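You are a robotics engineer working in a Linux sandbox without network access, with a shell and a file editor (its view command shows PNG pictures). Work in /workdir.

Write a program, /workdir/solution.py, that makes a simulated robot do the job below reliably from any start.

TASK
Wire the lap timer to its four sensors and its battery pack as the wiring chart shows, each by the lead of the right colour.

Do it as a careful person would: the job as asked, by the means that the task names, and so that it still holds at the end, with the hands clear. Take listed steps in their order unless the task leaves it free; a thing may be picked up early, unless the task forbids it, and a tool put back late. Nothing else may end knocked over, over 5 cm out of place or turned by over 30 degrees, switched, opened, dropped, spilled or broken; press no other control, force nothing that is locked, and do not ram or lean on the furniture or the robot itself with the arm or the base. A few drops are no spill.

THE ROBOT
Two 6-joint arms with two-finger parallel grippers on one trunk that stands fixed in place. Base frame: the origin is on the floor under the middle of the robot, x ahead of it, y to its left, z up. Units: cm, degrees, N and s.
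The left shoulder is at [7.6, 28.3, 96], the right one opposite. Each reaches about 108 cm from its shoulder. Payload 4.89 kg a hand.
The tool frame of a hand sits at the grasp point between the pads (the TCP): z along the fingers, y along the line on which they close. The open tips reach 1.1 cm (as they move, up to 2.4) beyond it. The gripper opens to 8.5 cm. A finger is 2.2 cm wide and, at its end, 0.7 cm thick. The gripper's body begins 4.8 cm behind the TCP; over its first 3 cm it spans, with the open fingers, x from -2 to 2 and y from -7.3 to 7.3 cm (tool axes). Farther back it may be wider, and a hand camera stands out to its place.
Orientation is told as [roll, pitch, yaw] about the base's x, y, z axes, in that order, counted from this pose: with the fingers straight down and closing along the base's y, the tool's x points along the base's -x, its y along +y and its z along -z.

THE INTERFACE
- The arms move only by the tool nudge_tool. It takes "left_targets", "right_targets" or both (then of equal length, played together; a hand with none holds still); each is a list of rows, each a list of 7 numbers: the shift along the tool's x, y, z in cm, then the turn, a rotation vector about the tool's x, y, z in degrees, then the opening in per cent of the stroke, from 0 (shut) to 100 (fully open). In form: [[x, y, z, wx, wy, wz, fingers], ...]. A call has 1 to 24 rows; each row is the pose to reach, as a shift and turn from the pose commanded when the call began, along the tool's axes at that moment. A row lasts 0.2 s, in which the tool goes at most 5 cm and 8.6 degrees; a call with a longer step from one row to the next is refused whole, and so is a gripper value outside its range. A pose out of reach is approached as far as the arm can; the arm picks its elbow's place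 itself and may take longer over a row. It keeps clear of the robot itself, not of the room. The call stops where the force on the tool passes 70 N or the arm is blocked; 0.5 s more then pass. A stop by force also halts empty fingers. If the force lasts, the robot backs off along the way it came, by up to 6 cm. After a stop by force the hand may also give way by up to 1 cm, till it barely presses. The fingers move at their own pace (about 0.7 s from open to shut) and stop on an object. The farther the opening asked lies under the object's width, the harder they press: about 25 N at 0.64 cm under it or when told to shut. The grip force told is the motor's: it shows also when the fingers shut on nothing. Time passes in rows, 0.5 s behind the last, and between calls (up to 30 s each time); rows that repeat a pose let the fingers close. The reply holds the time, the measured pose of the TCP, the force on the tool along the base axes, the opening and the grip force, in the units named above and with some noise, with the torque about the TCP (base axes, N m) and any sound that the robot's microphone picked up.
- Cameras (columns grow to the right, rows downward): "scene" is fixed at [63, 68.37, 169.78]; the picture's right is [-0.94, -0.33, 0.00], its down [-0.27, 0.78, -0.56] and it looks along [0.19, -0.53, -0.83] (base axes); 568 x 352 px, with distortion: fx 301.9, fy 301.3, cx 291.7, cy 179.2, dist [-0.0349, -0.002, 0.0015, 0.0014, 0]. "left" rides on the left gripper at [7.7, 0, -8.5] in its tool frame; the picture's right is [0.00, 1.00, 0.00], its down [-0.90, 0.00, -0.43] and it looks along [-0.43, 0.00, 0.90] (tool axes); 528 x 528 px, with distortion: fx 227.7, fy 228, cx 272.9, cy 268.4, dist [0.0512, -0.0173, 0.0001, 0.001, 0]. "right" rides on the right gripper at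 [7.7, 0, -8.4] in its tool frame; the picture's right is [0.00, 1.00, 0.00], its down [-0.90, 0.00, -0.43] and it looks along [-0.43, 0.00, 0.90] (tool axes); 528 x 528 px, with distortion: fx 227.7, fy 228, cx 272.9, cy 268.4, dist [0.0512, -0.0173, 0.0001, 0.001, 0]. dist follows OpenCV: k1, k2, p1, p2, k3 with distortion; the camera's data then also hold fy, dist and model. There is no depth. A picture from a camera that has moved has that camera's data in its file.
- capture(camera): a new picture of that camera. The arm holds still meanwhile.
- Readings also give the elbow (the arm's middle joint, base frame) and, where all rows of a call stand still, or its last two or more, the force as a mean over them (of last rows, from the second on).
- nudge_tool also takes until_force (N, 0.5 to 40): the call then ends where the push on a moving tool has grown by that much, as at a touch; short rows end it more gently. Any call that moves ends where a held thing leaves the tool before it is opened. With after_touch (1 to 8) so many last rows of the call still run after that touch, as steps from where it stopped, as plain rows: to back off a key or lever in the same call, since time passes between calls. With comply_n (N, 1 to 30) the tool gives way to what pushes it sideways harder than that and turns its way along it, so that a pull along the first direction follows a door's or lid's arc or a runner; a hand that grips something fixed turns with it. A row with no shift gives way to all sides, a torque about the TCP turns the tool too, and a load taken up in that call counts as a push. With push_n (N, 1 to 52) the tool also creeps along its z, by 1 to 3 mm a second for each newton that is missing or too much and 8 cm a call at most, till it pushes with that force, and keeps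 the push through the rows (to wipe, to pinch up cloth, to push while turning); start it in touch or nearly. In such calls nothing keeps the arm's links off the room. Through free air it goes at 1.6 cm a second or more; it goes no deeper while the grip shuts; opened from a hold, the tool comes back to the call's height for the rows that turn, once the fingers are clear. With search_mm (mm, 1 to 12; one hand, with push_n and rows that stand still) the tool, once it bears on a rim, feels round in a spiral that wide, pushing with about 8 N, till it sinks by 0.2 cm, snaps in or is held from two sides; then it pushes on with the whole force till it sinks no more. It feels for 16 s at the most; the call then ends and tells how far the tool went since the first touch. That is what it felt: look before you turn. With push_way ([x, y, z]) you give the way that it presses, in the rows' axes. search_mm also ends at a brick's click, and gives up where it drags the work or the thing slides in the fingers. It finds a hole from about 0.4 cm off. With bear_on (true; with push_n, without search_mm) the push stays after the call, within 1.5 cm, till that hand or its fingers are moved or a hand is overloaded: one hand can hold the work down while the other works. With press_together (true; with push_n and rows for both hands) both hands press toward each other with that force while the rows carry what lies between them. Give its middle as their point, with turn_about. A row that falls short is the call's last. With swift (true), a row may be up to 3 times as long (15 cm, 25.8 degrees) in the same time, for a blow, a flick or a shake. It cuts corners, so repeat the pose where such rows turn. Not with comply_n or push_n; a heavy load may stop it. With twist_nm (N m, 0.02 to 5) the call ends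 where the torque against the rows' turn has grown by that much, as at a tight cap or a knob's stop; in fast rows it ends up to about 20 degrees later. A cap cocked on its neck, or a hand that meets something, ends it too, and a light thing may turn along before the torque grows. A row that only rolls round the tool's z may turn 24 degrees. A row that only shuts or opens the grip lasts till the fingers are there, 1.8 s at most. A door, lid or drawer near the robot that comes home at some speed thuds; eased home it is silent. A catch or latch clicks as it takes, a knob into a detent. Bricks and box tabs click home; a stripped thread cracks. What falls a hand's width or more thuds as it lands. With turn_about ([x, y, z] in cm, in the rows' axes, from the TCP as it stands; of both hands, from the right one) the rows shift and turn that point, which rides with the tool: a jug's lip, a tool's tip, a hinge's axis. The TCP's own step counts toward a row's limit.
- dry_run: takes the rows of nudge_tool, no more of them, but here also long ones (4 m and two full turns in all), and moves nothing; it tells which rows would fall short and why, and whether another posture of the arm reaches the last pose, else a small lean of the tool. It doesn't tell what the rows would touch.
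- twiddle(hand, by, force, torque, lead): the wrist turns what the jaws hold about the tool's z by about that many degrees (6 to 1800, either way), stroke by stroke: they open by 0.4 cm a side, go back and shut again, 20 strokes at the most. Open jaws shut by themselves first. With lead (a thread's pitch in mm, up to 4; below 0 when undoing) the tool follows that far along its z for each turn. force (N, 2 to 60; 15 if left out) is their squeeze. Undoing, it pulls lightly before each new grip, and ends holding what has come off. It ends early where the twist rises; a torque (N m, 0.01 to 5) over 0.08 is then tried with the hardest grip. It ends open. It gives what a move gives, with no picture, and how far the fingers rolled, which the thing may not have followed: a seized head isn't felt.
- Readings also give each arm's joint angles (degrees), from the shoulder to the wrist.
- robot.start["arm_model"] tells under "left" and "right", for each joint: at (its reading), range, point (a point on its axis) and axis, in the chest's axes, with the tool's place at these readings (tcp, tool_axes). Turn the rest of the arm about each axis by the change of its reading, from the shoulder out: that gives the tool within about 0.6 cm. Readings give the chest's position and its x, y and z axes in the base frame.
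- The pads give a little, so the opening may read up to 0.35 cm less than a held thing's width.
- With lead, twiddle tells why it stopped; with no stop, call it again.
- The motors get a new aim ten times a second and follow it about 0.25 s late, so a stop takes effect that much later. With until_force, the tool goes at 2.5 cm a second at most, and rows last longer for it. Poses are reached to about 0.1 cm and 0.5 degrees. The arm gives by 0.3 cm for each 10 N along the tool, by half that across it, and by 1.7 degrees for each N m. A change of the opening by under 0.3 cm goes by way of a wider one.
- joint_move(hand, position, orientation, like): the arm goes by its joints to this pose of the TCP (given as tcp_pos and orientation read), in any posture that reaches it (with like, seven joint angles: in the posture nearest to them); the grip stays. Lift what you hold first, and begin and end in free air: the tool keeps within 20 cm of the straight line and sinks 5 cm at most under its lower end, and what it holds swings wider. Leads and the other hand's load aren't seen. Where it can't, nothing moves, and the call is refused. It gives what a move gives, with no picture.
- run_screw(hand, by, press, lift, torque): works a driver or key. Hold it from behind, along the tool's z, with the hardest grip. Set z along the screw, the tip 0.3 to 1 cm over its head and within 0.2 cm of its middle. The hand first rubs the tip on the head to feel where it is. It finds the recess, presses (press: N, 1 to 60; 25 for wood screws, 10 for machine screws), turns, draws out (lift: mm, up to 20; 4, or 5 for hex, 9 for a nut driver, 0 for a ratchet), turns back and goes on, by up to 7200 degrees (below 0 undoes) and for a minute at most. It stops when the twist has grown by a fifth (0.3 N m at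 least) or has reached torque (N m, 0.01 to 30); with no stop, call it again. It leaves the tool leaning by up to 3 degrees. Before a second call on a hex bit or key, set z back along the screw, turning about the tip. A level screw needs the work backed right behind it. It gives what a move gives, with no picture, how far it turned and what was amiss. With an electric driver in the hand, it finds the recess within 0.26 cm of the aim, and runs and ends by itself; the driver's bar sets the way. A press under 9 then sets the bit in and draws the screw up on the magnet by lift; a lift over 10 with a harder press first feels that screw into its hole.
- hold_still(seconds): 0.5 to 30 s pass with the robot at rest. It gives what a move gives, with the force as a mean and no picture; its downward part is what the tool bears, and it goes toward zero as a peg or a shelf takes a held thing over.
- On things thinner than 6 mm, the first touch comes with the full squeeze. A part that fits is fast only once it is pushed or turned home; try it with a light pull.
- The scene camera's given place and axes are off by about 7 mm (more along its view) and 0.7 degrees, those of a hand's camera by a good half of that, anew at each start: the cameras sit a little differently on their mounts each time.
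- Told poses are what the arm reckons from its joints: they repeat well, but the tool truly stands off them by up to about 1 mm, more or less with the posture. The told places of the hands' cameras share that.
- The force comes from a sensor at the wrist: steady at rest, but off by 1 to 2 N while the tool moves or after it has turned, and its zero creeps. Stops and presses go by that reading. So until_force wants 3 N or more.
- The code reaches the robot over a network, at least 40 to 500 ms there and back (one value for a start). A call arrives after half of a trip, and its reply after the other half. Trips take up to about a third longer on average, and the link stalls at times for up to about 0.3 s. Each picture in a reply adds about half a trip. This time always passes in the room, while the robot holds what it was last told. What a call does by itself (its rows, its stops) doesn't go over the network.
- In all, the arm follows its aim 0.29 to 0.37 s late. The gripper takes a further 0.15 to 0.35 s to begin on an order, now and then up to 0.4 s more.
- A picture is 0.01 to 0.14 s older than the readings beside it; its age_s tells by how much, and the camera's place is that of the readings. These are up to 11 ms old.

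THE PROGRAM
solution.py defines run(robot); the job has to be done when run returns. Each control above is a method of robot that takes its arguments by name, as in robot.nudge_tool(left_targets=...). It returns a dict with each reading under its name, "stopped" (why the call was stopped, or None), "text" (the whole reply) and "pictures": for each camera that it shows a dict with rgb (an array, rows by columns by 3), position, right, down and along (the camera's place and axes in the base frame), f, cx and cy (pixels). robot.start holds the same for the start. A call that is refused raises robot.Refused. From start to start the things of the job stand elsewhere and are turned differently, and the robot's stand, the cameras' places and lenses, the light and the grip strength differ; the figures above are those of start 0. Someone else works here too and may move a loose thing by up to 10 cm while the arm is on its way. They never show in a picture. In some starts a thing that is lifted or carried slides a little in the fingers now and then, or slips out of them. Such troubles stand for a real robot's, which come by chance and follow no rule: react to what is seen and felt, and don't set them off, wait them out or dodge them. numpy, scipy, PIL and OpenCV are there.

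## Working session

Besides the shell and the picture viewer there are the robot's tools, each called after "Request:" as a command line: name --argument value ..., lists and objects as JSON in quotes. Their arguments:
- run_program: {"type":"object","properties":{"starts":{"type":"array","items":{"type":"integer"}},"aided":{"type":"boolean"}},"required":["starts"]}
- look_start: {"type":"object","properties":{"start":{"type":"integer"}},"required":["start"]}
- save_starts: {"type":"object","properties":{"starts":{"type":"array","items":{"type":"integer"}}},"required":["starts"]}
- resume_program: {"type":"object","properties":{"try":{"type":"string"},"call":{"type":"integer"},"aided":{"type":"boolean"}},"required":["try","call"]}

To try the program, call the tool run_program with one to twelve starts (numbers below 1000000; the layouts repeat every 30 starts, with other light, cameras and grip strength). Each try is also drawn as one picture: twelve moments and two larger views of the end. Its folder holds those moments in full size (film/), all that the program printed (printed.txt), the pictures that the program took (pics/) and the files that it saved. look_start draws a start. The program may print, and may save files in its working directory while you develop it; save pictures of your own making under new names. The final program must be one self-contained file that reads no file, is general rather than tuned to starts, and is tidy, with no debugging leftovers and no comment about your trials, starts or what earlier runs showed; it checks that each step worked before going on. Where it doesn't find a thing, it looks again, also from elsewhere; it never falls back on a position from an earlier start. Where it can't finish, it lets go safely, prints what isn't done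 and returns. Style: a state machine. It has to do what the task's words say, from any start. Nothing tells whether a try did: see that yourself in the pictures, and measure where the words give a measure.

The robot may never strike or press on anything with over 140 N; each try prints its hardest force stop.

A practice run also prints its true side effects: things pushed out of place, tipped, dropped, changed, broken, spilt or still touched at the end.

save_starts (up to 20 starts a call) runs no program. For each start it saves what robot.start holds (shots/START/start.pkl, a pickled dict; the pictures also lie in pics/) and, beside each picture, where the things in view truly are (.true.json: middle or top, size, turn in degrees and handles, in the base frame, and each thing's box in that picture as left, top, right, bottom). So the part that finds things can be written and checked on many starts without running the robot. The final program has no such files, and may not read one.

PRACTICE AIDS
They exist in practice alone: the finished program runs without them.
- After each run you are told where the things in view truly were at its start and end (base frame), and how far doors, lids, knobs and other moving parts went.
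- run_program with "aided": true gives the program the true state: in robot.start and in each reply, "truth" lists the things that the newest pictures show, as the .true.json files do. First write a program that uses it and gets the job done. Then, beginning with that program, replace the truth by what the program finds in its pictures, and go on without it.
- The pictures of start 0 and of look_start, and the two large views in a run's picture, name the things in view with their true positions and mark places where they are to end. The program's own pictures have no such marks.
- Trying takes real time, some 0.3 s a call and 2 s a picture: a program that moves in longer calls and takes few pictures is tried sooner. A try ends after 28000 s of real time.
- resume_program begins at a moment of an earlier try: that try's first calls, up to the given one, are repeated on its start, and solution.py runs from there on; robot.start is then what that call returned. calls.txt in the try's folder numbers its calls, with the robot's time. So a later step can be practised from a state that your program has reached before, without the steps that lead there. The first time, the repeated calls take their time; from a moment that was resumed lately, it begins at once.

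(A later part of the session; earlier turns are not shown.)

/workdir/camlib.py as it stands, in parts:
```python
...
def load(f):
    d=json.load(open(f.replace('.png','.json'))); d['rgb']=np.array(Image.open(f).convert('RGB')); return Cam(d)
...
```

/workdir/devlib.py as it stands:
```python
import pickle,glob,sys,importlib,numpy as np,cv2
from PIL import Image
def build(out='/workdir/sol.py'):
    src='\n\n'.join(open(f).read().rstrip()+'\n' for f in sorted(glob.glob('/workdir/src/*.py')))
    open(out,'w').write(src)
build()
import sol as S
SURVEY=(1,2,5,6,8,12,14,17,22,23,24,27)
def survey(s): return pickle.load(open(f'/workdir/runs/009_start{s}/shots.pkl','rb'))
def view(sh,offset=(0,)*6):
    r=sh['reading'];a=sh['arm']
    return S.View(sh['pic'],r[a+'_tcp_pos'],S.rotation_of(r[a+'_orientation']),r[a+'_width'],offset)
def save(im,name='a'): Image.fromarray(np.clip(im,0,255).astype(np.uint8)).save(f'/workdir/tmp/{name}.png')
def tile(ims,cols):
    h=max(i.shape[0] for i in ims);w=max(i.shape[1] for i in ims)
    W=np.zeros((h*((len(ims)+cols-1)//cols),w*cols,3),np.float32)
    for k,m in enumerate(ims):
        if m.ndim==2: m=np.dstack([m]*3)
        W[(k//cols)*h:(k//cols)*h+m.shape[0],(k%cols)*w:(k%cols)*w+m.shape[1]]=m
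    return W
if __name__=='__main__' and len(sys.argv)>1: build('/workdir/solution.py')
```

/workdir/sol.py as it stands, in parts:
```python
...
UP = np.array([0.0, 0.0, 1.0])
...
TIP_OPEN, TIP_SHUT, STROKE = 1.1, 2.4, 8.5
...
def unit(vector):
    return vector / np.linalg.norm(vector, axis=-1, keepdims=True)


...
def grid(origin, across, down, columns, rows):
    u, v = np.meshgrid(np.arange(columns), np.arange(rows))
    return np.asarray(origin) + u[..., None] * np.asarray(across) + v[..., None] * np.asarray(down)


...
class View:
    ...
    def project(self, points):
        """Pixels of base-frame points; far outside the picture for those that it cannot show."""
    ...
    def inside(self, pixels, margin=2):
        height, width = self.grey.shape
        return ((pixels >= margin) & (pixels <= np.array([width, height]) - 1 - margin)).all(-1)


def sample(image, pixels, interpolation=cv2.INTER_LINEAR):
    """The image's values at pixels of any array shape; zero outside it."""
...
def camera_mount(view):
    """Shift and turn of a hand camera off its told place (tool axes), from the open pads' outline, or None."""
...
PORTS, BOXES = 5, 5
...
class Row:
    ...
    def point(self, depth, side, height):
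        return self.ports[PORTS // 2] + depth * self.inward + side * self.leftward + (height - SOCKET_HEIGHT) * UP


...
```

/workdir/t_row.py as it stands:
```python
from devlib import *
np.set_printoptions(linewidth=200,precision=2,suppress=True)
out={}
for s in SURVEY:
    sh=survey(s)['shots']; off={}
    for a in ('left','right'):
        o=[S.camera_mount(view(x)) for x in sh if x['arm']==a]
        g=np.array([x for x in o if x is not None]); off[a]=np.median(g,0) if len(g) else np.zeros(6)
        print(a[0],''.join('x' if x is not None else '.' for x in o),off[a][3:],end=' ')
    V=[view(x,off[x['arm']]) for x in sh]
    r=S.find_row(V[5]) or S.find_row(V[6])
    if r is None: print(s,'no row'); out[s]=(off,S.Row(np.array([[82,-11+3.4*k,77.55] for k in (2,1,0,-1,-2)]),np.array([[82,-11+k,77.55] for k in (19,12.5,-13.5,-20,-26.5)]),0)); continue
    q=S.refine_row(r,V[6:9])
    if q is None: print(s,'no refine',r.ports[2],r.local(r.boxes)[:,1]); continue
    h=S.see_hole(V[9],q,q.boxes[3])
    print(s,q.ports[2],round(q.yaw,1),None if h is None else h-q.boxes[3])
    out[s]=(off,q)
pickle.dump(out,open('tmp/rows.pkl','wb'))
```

View /workdir/tmp/a.png

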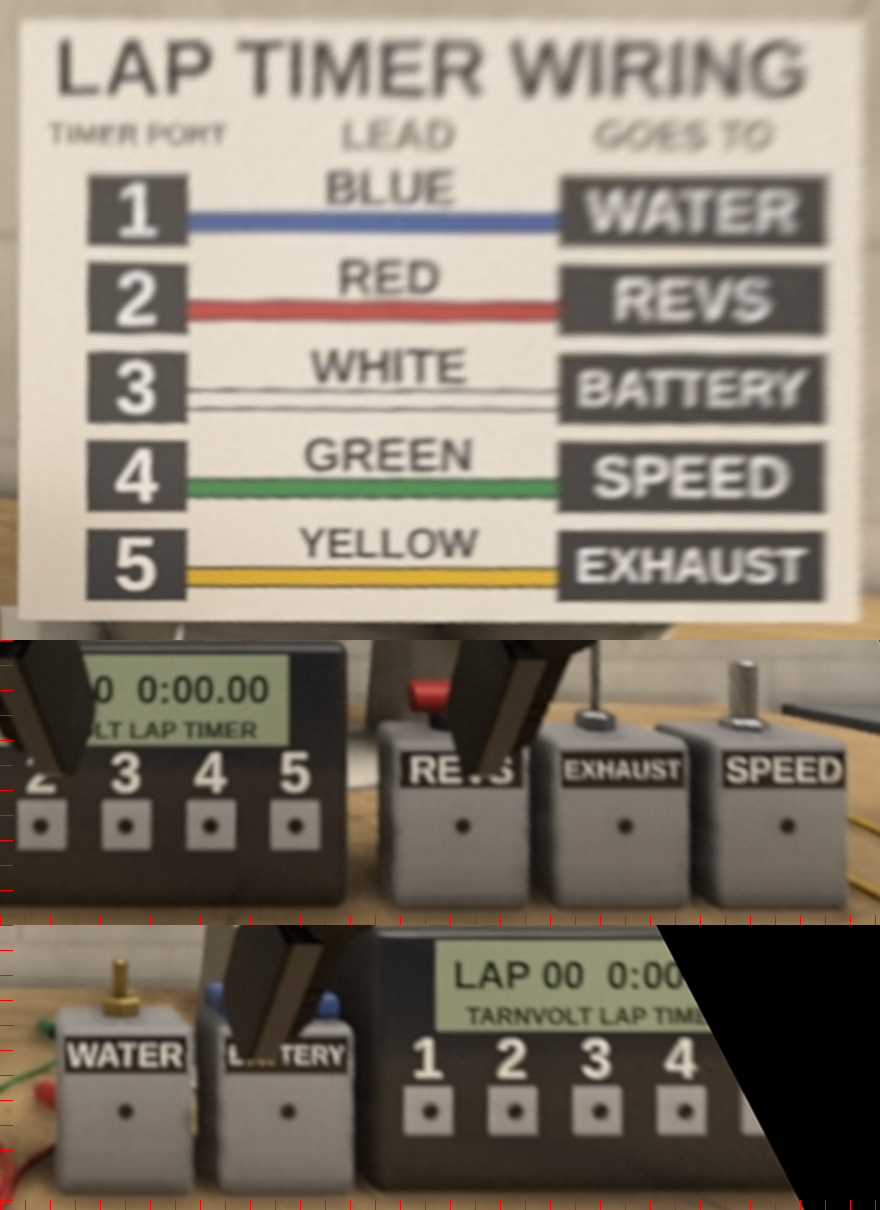

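```bash
cd /workdir
cat > src/d_chart.py <<'E'
# ---------------------------------------------------------------- the wiring chart

CHART_SIZE, CHART_LEAN, CHART_FOOT = (19.3, 42.0, 36.5), 30.0, 10.5
CHART_LINES = 2.72 + 4.435 * np.arange(PORTS)[::-1]
NUMBER_PLATE, NAME_PLATE, PLATE_HEIGHT = (-17.6, -12.6), (6.05, 19.35), 3.55


def on_chart(pose, across, height):
    """Points of the board for a pose (x, y, z, yaw) of the middle of its stand."""
    pose = np.asarray(pose, float)
    turn, lean = np.radians(pose[..., 3, None]), np.radians(CHART_LEAN)
    depth = height * np.sin(lean) - CHART_SIZE[0] / 2
    x = pose[..., 0, None] + depth * np.cos(turn) + across * np.sin(turn)
    y = pose[..., 1, None] + depth * np.sin(turn) - across * np.cos(turn)
    return np.stack([x, y, pose[..., 2, None] + CHART_FOOT + height * np.cos(lean) + 0 * x], -1)


def plate_outlines(gap):
    """Pairs of board points, just inside and just outside the edges of the dark plates."""
    inner, outer = [], []
    for line, (left, right) in itertools.product(CHART_LINES, (NUMBER_PLATE, NAME_PLATE)):
        for across, side in itertools.product((left + 0.6, right - 0.6), (-1, 1)):
            inner.append((across, line + side * (PLATE_HEIGHT / 2 - gap)))
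            outer.append((across, line + side * (PLATE_HEIGHT / 2 + gap)))
        for edge, side in ((left, -1), (right, 1)):
            inner.append((edge - side * gap, line + 1.0))
            outer.append((edge + side * gap, line + 1.0))
    return np.array(inner).T, np.array(outer).T


def find_chart(view, row):
    """Pose of the chart behind the devices, or None unless all of its plates show."""
    level = np.log(cv2.GaussianBlur(view.rgb.max(axis=2), (0, 0), 0.8) + 5)

    def contrast(poses, gap):
        inner, outer = (view.project(on_chart(poses, *points)) for points in plate_outlines(gap))
        steps = np.clip(sample(level, outer) - sample(level, inner), -0.8, 0.8)
        return steps * (view.inside(inner) & view.inside(outer))

    best = []
    for yaw in row.yaw + np.arange(-36.0, 36.1, 3.0):
        places = grid(row.point(10, -34, 0), 0.8 * row.inward, 0.8 * row.leftward, 50, 86).reshape(-1, 3)
        poses = np.c_[places, np.full(len(places), yaw)]
        scores = contrast(poses, 0.42).mean(axis=1)
        best.append((scores.max(), poses[scores.argmax()]))
    fits = [optimize.minimize(lambda pose: -contrast(pose, 0.25).mean(), start, method="Nelder-Mead", options={
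        "initial_simplex": start + np.vstack([np.zeros(4), np.diag([0.5, 0.5, 0.3, 2.0])]), "xatol": 0.02})
        for _, start in sorted(best, key=lambda pair: -pair[0])[:4]]
    pose = min(fits, key=lambda fit: fit.fun).x
    plates = contrast(pose, 0.4).reshape(2 * PORTS, -1)
    return pose if np.median(plates, axis=1).min() > 0.25 and plates.min() > 0.05 else None


def word_shape(patch):
    """The bright lettering on a dark plate, cut to its bounds and brought to one size."""
    ink = np.clip((patch - np.percentile(patch, 15)) / (np.percentile(patch, 98) - np.percentile(patch, 15)), 0, 1)
    columns = np.nonzero(np.percentile(ink, 92, axis=0) > 0.5)[0]
    rows = np.nonzero(np.percentile(ink, 92, axis=1) > 0.5)[0]
    if len(columns) < 2 or len(rows) < 2:
        return np.zeros(96 * 16)
    word = cv2.resize(ink[rows[0]:rows[-1] + 1, columns[0]:columns[-1] + 1], (96, 16), interpolation=cv2.INTER_AREA)
    word = cv2.GaussianBlur(word, (0, 0), 1.6)
    word -= word.mean(axis=1, keepdims=True)
    return unit(word.ravel())


def match_words(printed, labels):
    """For each printed word the index of the label that reads the same, or None unless that is clear."""
    likeness = np.array([word_shape(p) for p in printed]) @ np.array([word_shape(p) for p in labels]).T
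    ranked = sorted(((likeness[np.arange(len(order)), order].sum(), order)
                     for order in itertools.permutations(range(len(labels)))), reverse=True)
    (best, order), (second, _) = ranked[:2]
    return order if best > 0.55 * len(order) and best - second > 0.15 else None


def device_label(views, row, socket, half_width):
    """The lettering over a socket, from the picture that faces it most squarely."""
    points = grid(socket + half_width * row.leftward + 2.87 * UP, -0.03 * row.leftward, -0.03 * UP,
                  int(2 * half_width / 0.03), 44)
    clear = [view for view in views if view.inside(view.project(points)).all() and not behind_hand(view, points).any()]
    if not clear:
        return None
    view = min(clear, key=lambda view: np.linalg.norm(view.position - socket))
    return sample(view.grey, view.project(points), cv2.INTER_CUBIC)


def bar_colour(view, pose, line):
    across = np.r_[np.linspace(-11.5, -7.5, 12), np.linspace(2.5, 5.0, 8)]
    bar = np.median(sample(view.rgb, view.project(on_chart(pose, across, line - 0.57))), axis=0)
    paper = np.median(sample(view.rgb, view.project(on_chart(pose, across, line + 1.0))), axis=0)
    inks = {"red": (0.8, 0.3, 0.3), "green": (0.3, 0.65, 0.4), "blue": (0.3, 0.45, 0.8),
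            "yellow": (0.95, 0.8, 0.3), "white": (1.0, 1.0, 1.0)}
    return max(inks, key=lambda name: unit(np.array(inks[name])) @ unit(bar / paper))


def read_chart(view, pose, near_views, row):
    """For each colour its two sockets (indices into row.sockets), or None if anything is unclear."""
    def plates(left, right):
        across, height = np.meshgrid(np.arange(left + 0.4, right - 0.4, 0.07), np.arange(1.42, -1.42, -0.07))
        return [sample(view.grey, view.project(on_chart(pose, across.ravel(), line + height.ravel())),
                       cv2.INTER_CUBIC).reshape(across.shape) for line in CHART_LINES]

    numbers = [device_label(near_views, row, socket, 1.0) for socket in row.ports]
    names = [device_label(near_views, row, socket, 2.33) for socket in row.boxes]
    if any(label is None for label in numbers + names):
        return None
    ports, boxes = match_words(plates(*NUMBER_PLATE), numbers), match_words(plates(*NAME_PLATE), names)
    colours = [bar_colour(view, pose, line) for line in CHART_LINES]
    if ports is None or boxes is None or len(set(colours)) < PORTS:
        return None
    return {colour: (port, PORTS + box) for colour, port, box in zip(colours, ports, boxes)}
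E
cat > src/b_hand.py <<'E'
# ---------------------------------------------------------------- the hand's shape

def finger_tip(width):
    """How far the tips reach beyond the TCP at an opening; the fingers swing on 5.7 cm links."""
    return TIP_SHUT - 5.7 + np.sqrt(5.7 ** 2 - (width / 2 - 0.63) ** 2)


def hand_balls(width):
    """Balls (x, y, z, radius; tool frame) that together cover the hand."""
    tip, half = finger_tip(width), width / 2
    knuckle = 5.4 + 0.08 * width
    balls = [(0, 0, -7.6, 2.8), (0, 0, -11.5, 4.4), (0, 0, -15.5, 4.4), (0, 0, -19.5, 4.8),
             (8.3, 0, -10.2, 2.4), (5.2, 0, -12.2, 1.5), (-4.3, 0, -9.9, 2.3), (-4.3, 0, -12.0, 2.3)]
    for x, y in itertools.product((-1, 1), (-1, 1)):
        balls += [(0.55 * x, y * (half + 0.65), tip - back, 0.72) for back in (0.65, 1.6, 2.5, 3.4)]
        balls += [(0.7 * x, y * (half + 0.9), tip - 4.9, 1.2), (0.7 * x, y * (half + 2.1), tip - 5.2, 1.2),
                  (0.7 * x, y * (half + 2.1 + knuckle) / 2, (tip - 12.5) / 2, 1.4), (0.7 * x, y * knuckle, -7.3, 1.4)]
    return np.array(balls, float)


def behind_hand(view, points):
    """Which points the camera's own hand hides."""
    eye = (view.position - view.tcp) @ view.tool_axes
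    rays = unit((np.asarray(points) - view.position) @ view.tool_axes)
    hidden = np.zeros(rays.shape[:-1], bool)
    for ball in hand_balls(view.width):
        reach = np.linalg.norm(ball[:3] - eye)
        if ball[0] < 4:
            hidden |= rays @ (ball[:3] - eye) > np.sqrt(reach ** 2 - ball[3] ** 2)
    return hidden | (rays[..., 0] < -1.5 * rays[..., 2])
E
python3 - <<'E' 2>&1 | tail -42
from devlib import *
import time
np.set_printoptions(linewidth=200,precision=2,suppress=True)
rows=pickle.load(open('tmp/rows.pkl','rb'))
mw=S.match_words
def dbg(p,l):
    L=np.array([S.word_shape(x) for x in p])@np.array([S.word_shape(x) for x in l]).T
    o=mw(p,l)
    import itertools
    r=sorted((L[np.arange(5),q].sum() for q in itertools.permutations(range(5))),reverse=True); print(np.round([r[0]/5,r[0]-r[1]],2),end=' '); return o
S.match_words=dbg
charts={}
for s in SURVEY:
    sh=survey(s)['shots']; off,row=rows[s]
    V=[view(x,off[x['arm']]) for x in sh]
    t=time.time(); p=S.find_chart(V[4],row); t=time.time()-t
    c=[t for x in sh for t in x['truth'] if 'chart' in t['name']][0]
    charts[s]=np.array([*c['centre'][:2],74,c['yaw']+90])
    print(s,None if p is None else p-charts[s],round(t,1),end=' ')
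    print(None if p is None else S.read_chart(V[4],p,V[5:],row))
pickle.dump(charts,open('tmp/charts.pkl','wb'))
v=V[0]; uv=S.grid([0,0],[1,0],[0,1],528,528); m=S.behind_hand(v,v.position+v.rays(uv)*30)
im=v.rgb.copy(); im[m]=im[m]*.6+[80,0,80]; save(im[::-1,::-1])
E
```

```text
1 [ 0.26  0.2  -0.02  0.25] 1.9 [0.64 0.02] [0.94 1.49] None
2 [ 0.2   0.06 -0.05 -0.04] 1.6 [0.8 0.3] [0.73 0.68] {'blue': (0, 5), 'red': (1, 7), 'white': (2, 6), 'green': (3, 9), 'yellow': (4, 8)}
5 None 1.6 None
6 [ 0.22  0.03 -0.15  0.09] 1.9 [0.74 0.43] [0.95 1.54] {'blue': (0, 5), 'red': (1, 7), 'white': (2, 6), 'green': (3, 9), 'yellow': (4, 8)}
8 [ 0.27  0.05  0.29 -0.46] 1.2 [0.7  0.15] [0.94 1.39] None
12 [ 0.25  0.23  0.29 -0.15] 1.3 [0.72 0.06] [0.87 1.26] None
14 [ 0.19  0.02  0.2  -0.32] 1.3 [0.72 0.04] [0.9  1.36] None
17 [ 0.19 -0.05 -0.21 -0.41] 1.6 [0.76 0.24] [0.61 0.29] {'blue': (0, 5), 'red': (1, 7), 'white': (2, 6), 'green': (3, 9), 'yellow': (4, 8)}
22 [ 0.39  0.08 -0.01  0.12] 1.9 [0.72 0.22] [0.84 1.26] {'blue': (0, 5), 'red': (1, 7), 'white': (2, 6), 'green': (3, 9), 'yellow': (4, 8)}
23 [ 0.22  0.02 -0.04 -0.57] 1.9 [0.71 0.18] [0.95 1.56] {'blue': (0, 5), 'red': (1, 7), 'white': (2, 6), 'green': (3, 9), 'yellow': (4, 8)}
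24 [ 0.12 -0.09 -0.1  -0.24] 1.7 [0.74 0.23] [0.69 0.6 ] {'blue': (0, 5), 'red': (1, 7), 'white': (2, 6), 'green': (3, 9), 'yellow': (4, 8)}
27 [ 0.24  0.03 -0.16 -0.27] 1.5 [0.66 0.12] [0.89 1.23] None
```

View /workdir/tmp/a.png

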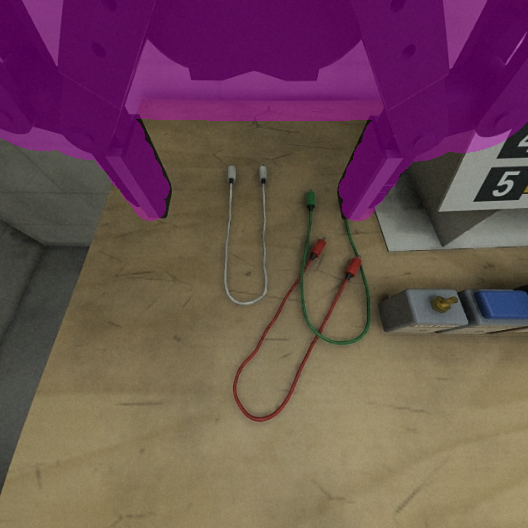

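```bash
cd /workdir && ls -la . src tmp runs | head -120 && cat devlib.py
```

```text
.:
total 88
drwxr-xr-x  8 agent agent  4096 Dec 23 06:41 .
drwxr-xr-x 22 root  root   4096 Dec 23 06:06 ..
-rw-r--r--  1 agent agent  1480 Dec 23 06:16 base.py
-rw-r--r--  1 agent agent  1536 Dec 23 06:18 camlib.py
-rw-r--r--  1 agent agent  1044 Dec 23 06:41 devlib.py
-rw-r--r--  1 agent agent   672 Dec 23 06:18 mont.py
drwxr-xr-x  2 agent agent  4096 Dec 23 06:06 pics
drwxr-xr-x 20 agent agent  4096 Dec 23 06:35 runs
drwxr-xr-x 32 agent agent  4096 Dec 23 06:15 shots
-rw-r--r--  1 agent agent 20648 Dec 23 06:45 sol.py
-rw-r--r--  1 agent agent  1916 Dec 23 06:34 solution.py
drwxr-xr-x  2 agent agent  4096 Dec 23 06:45 src
drwxr-xr-x  3 agent agent  4096 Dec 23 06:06 start0
-rw-r--r--  1 agent agent  1916 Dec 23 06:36 survey.py
-rw-r--r--  1 agent agent   983 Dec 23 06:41 t_row.py
drwxr-xr-x  2 agent agent  4096 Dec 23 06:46 tmp

runs:
total 80
drwxr-xr-x 20 agent agent 4096 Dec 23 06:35 .
drwxr-xr-x  8 agent agent 4096 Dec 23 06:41 ..
drwxr-xr-x  3 agent agent 4096 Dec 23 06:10 002_start1
drwxr-xr-x  4 agent agent 4096 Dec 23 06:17 004_start0
drwxr-xr-x  4 agent agent 4096 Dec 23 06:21 005_start0
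drwxr-xr-x  4 agent agent 4096 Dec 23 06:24 006_start0
drwxr-xr-x  4 agent agent 4096 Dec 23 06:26 007_start0
drwxr-xr-x  4 agent agent 4096 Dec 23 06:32 008_start0
drwxr-xr-x  4 agent agent 4096 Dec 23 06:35 009_start1
drwxr-xr-x  4 agent agent 4096 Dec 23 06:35 009_start12
drwxr-xr-x  4 agent agent 4096 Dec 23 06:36 009_start14
drwxr-xr-x  4 agent agent 4096 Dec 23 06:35 009_start17
drwxr-xr-x  4 agent agent 4096 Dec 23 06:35 009_start2
drwxr-xr-x  4 agent agent 4096 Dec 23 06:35 009_start22
drwxr-xr-x  4 agent agent 4096 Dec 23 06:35 009_start23
drwxr-xr-x  4 agent agent 4096 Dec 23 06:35 009_start24
drwxr-xr-x  4 agent agent 4096 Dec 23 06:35 009_start27
drwxr-xr-x  4 agent agent 4096 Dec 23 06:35 009_start5
drwxr-xr-x  4 agent agent 4096 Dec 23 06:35 009_start6
drwxr-xr-x  4 agent agent 4096 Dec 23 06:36 009_start8

src:
total 40
drwxr-xr-x 2 agent agent 4096 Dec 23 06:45 .
drwxr-xr-x 8 agent agent 4096 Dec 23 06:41 ..
-rw-r--r-- 1 agent agent 4808 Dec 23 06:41 a_head.py
-rw-r--r-- 1 agent agent 2335 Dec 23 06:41 b_calib.py
-rw-r--r-- 1 agent agent 1572 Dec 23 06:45 b_hand.py
-rw-r--r-- 1 agent agent 5709 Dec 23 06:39 c_row.py
-rw-r--r-- 1 agent agent 6216 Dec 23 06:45 d_chart.py

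tmp:
total 10068
drwxr-xr-x 2 agent agent    4096 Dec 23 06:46 .
drwxr-xr-x 8 agent agent    4096 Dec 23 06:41 ..
-rw-r--r-- 1 agent agent  363488 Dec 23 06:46 a.png
-rw-r--r-- 1 agent agent     890 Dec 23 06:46 charts.pkl
-rw-r--r-- 1 agent agent 1170475 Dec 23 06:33 m.png
-rw-r--r-- 1 agent agent    6239 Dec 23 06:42 rows.pkl
-rw-r--r-- 1 agent agent 2894065 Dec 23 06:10 scenes.png
-rw-r--r-- 1 agent agent 2886342 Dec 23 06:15 scenes1.png
-rw-r--r-- 1 agent agent 2966014 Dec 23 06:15 scenes2.png
import pickle,glob,sys,importlib,numpy as np,cv2
from PIL import Image
def build(out='/workdir/sol.py'):
    src='\n\n'.join(open(f).read().rstrip()+'\n' for f in sorted(glob.glob('/workdir/src/*.py')))
    open(out,'w').write(src)
build()
import sol as S
SURVEY=(1,2,5,6,8,12,14,17,22,23,24,27)
def survey(s): return pickle.load(open(f'/workdir/runs/009_start{s}/shots.pkl','rb'))
def view(sh,offset=(0,)*6):
    r=sh['reading'];a=sh['arm']
    return S.View(sh['pic'],r[a+'_tcp_pos'],S.rotation_of(r[a+'_orientation']),r[a+'_width'],offset)
def save(im,name='a'): Image.fromarray(np.clip(im,0,255).astype(np.uint8)).save(f'/workdir/tmp/{name}.png')
def tile(ims,cols):
    h=max(i.shape[0] for i in ims);w=max(i.shape[1] for i in ims)
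    W=np.zeros((h*((len(ims)+cols-1)//cols),w*cols,3),np.float32)
    for k,m in enumerate(ims):
        if m.ndim==2: m=np.dstack([m]*3)
        W[(k//cols)*h:(k//cols)*h+m.shape[0],(k%cols)*w:(k%cols)*w+m.shape[1]]=m
    return W
if __name__=='__main__' and len(sys.argv)>1: build('/workdir/solution.py')
```

```bash
cd /workdir && cat src/a_head.py src/b_calib.py src/b_hand.py
```

```text
"""Wire the lap timer to its sensors and its battery pack as the wiring chart shows.

Units are cm, degrees and N, in the robot's base frame unless a name says otherwise.
"""
import itertools
from dataclasses import dataclass, field

import cv2
import numpy as np
from scipy import ndimage, optimize
from scipy.spatial.transform import Rotation

HANDS = ("left", "right")
COLOURS = ("red", "green", "blue", "yellow", "white")
UP = np.array([0.0, 0.0, 1.0])
FINGERS_DOWN = np.diag([-1.0, 1.0, -1.0])

# A plug along its axis, from the middle of its barrel: boot, barrel, pin.
BOOT_END, BARREL_END, PIN_END = -2.4, 1.4, 2.4
BARREL_RADIUS, CABLE_RADIUS = 0.69, 0.2

# The finger pads, in the tool frame.
PAD_HALF_WIDTH, PAD_THICKNESS, PAD_LENGTH = 1.1, 0.7, 3.75
TIP_OPEN, TIP_SHUT, STROKE = 1.1, 2.4, 8.5


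# ---------------------------------------------------------------- geometry

def rotation_of(orientation):
    return Rotation.from_euler("xyz", orientation, degrees=True).as_matrix() @ FINGERS_DOWN


def leaning(tilt, yaw):
    """Tool axes with the fingers leaning by tilt from straight down toward the heading yaw."""
    return rotation_of([0.0, -tilt, yaw])


def heading(yaw):
    return np.array([np.cos(np.radians(yaw)), np.sin(np.radians(yaw)), 0.0])


def yaw_of(vector):
    return float(np.degrees(np.arctan2(vector[1], vector[0])))


def wrap(angle):
    return (angle + 180.0) % 360.0 - 180.0


def unit(vector):
    return vector / np.linalg.norm(vector, axis=-1, keepdims=True)


def turn_between(first, second):
    """Rotation vector, in the first axes, that turns them into the second."""
    return Rotation.from_matrix(first.T @ second).as_rotvec(degrees=True)


def grid(origin, across, down, columns, rows):
    u, v = np.meshgrid(np.arange(columns), np.arange(rows))
    return np.asarray(origin) + u[..., None] * np.asarray(across) + v[..., None] * np.asarray(down)


# ---------------------------------------------------------------- pictures

class View:
    """A picture with the place of its camera and of the tool that carries it."""

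    def __init__(self, picture, tcp, axes, width, mount=(0.0,) * 6):
        self.rgb = np.asarray(picture["rgb"], np.float32)
        self.tcp, self.tool_axes, self.width = np.asarray(tcp, float), axes, width
        self.position = np.asarray(picture["position"], float) + axes @ np.asarray(mount[:3])
        left, _, right = np.linalg.svd(np.array([picture[key] for key in ("right", "down", "along")], float).T)
        self.axes = Rotation.from_rotvec(axes @ np.asarray(mount[3:]), degrees=True).as_matrix() @ left @ right
        self.lens = np.array([[picture["f"], 0.0, picture["cx"]],
                              [0.0, picture.get("fy", picture["f"]), picture["cy"]], [0.0, 0.0, 1.0]])
        self.dist = np.asarray(picture.get("dist", np.zeros(5)), float)
        self.grey = self.rgb.mean(axis=2)

    def project(self, points):
        """Pixels of base-frame points; far outside the picture for those that it cannot show."""
        local = (np.asarray(points, float) - self.position) @ self.axes
        depth = np.maximum(local[..., 2], 1e-3)
        x, y = local[..., 0] / depth, local[..., 1] / depth
        r2 = x * x + y * y
        k1, k2, p1, p2, k3 = self.dist
        gain = 1 + r2 * (k1 + r2 * (k2 + r2 * k3))
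        u = self.lens[0, 0] * (x * gain + 2 * p1 * x * y + p2 * (r2 + 2 * x * x)) + self.lens[0, 2]
        v = self.lens[1, 1] * (y * gain + p1 * (r2 + 2 * y * y) + 2 * p2 * x * y) + self.lens[1, 2]
        return np.where((r2 < 3.2)[..., None], np.stack([u, v], -1), -1000.0)

    def rays(self, pixels):
        pixels = np.asarray(pixels, float)
        flat = cv2.undistortPoints(pixels.reshape(-1, 1, 2), self.lens, self.dist).reshape(-1, 2)
        return unit(np.c_[flat, np.ones(len(flat))] @ self.axes.T).reshape(pixels.shape[:-1] + (3,))

    def on_plane(self, pixels, point, normal):
        rays = self.rays(pixels)
        return self.position + rays * ((point - self.position) @ normal / (rays @ normal))[..., None]

    def from_tool(self, points):
        return self.tcp + np.asarray(points) @ self.tool_axes.T

    def inside(self, pixels, margin=2):
        height, width = self.grey.shape
        return ((pixels >= margin) & (pixels <= np.array([width, height]) - 1 - margin)).all(-1)


def sample(image, pixels, interpolation=cv2.INTER_LINEAR):
    """The image's values at pixels of any array shape; zero outside it."""
    pixels = np.asarray(pixels, np.float32)
    flat = pixels.reshape(-1, 2)
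    padded = np.pad(flat, ((0, -len(flat) % 512), (0, 0))).reshape(-1, 512, 2)
    values = cv2.remap(image, padded[..., 0].copy(), padded[..., 1].copy(), interpolation)
    return values.reshape((-1,) + image.shape[2:])[:len(flat)].reshape(pixels.shape[:-1] + image.shape[2:])
def camera_mount(view):
    """Shift and turn of a hand camera off its told place (tool axes), from the open pads' outline, or None."""
    half, back = view.width / 2, TIP_OPEN - PAD_LENGTH
    edges = [((0.55, half, TIP_OPEN), (-0.45, half, TIP_OPEN), (0, -1, 0), 10),
             ((-1.03, half, TIP_OPEN - 0.7), (-1.03, half, back + 1.0), (0, -1, 0), 12),
             ((0.88, half + 0.1, TIP_OPEN), (0.88, half + 0.22, TIP_OPEN), (0, 0, 1), 5)]
    points, normals = [], []
    for (first, last, outward, count), side in itertools.product(edges, (1, -1)):
        line = view.from_tool(np.linspace(first, last, count) * [1, side, 1])
        pixels = view.project(line)
        normal = unit((pixels[-1] - pixels[0])[::-1] * [1, -1])
        beyond = view.project(line[0] + view.tool_axes @ (np.array(outward) * [1, side, 1] * 0.1)) - pixels[0]
        points.append(line)
        normals.append(np.tile(normal * np.sign(normal @ beyond), (count, 1)))
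    points, normals = np.vstack(points), np.vstack(normals)
    level = np.log(cv2.GaussianBlur(view.grey, (0, 0), 0.7) + 12)

    def outline(mount):
        turn = Rotation.from_rotvec(view.tool_axes @ mount[3:], degrees=True).as_matrix()
        return view.project(view.position + (points - view.position - view.tool_axes @ mount[:3]) @ turn)

    steps = np.arange(-1.3, 1.31, 0.065)
    shifts = np.stack(np.meshgrid(steps, steps[4:-4], steps[::2]), -1).reshape(-1, 3)
    pixels = view.project(points - shifts[:, None] @ view.tool_axes.T)
    contrast = np.clip(sample(level, pixels + 1.5 * normals) - sample(level, pixels - 1.5 * normals), -1, 0.7)
    mount = np.r_[shifts[contrast.mean(axis=1).argmax()], 0.0, 0.0, 0.0]
    reach = np.arange(-3.0, 3.01, 0.25)
    for _ in range(4):
        pixels = outline(mount)
        profile = sample(view.grey, pixels[:, None] + reach[:, None] * normals[:, None], cv2.INTER_CUBIC)
        rise = np.maximum(np.gradient(profile, axis=1), 0) ** 3 + 1e-9
        found = pixels + ((rise @ reach) / rise.sum(axis=1))[:, None] * normals
        fit = optimize.least_squares(lambda m: np.r_[((outline(m) - found) * normals).sum(axis=1), m[3:] / [1.5, 0.2, 1.5]],
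                                     mount, loss="soft_l1", f_scale=0.4)
        mount = fit.x
    return mount if np.percentile(np.abs(fit.fun[:-3]), 85) < 0.6 else None
# ---------------------------------------------------------------- the hand's shape

def finger_tip(width):
    """How far the tips reach beyond the TCP at an opening; the fingers swing on 5.7 cm links."""
    return TIP_SHUT - 5.7 + np.sqrt(5.7 ** 2 - (width / 2 - 0.63) ** 2)


def hand_balls(width):
    """Balls (x, y, z, radius; tool frame) that together cover the hand."""
    tip, half = finger_tip(width), width / 2
    knuckle = 5.4 + 0.08 * width
    balls = [(0, 0, -7.6, 2.8), (0, 0, -11.5, 4.4), (0, 0, -15.5, 4.4), (0, 0, -19.5, 4.8),
             (8.3, 0, -10.2, 2.4), (5.2, 0, -12.2, 1.5), (-4.3, 0, -9.9, 2.3), (-4.3, 0, -12.0, 2.3)]
    for x, y in itertools.product((-1, 1), (-1, 1)):
        balls += [(0.55 * x, y * (half + 0.65), tip - back, 0.72) for back in (0.65, 1.6, 2.5, 3.4)]
        balls += [(0.7 * x, y * (half + 0.9), tip - 4.9, 1.2), (0.7 * x, y * (half + 2.1), tip - 5.2, 1.2),
                  (0.7 * x, y * (half + 2.1 + knuckle) / 2, (tip - 12.5) / 2, 1.4), (0.7 * x, y * knuckle, -7.3, 1.4)]
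    return np.array(balls, float)


def behind_hand(view, points):
    """Which points the camera's own hand hides."""
    eye = (view.position - view.tcp) @ view.tool_axes
    rays = unit((np.asarray(points) - view.position) @ view.tool_axes)
    hidden = np.zeros(rays.shape[:-1], bool)
    for ball in hand_balls(view.width):
        reach = np.linalg.norm(ball[:3] - eye)
        if ball[0] < 4:
            hidden |= rays @ (ball[:3] - eye) > np.sqrt(reach ** 2 - ball[3] ** 2)
    return hidden | (rays[..., 0] < -1.5 * rays[..., 2])
```

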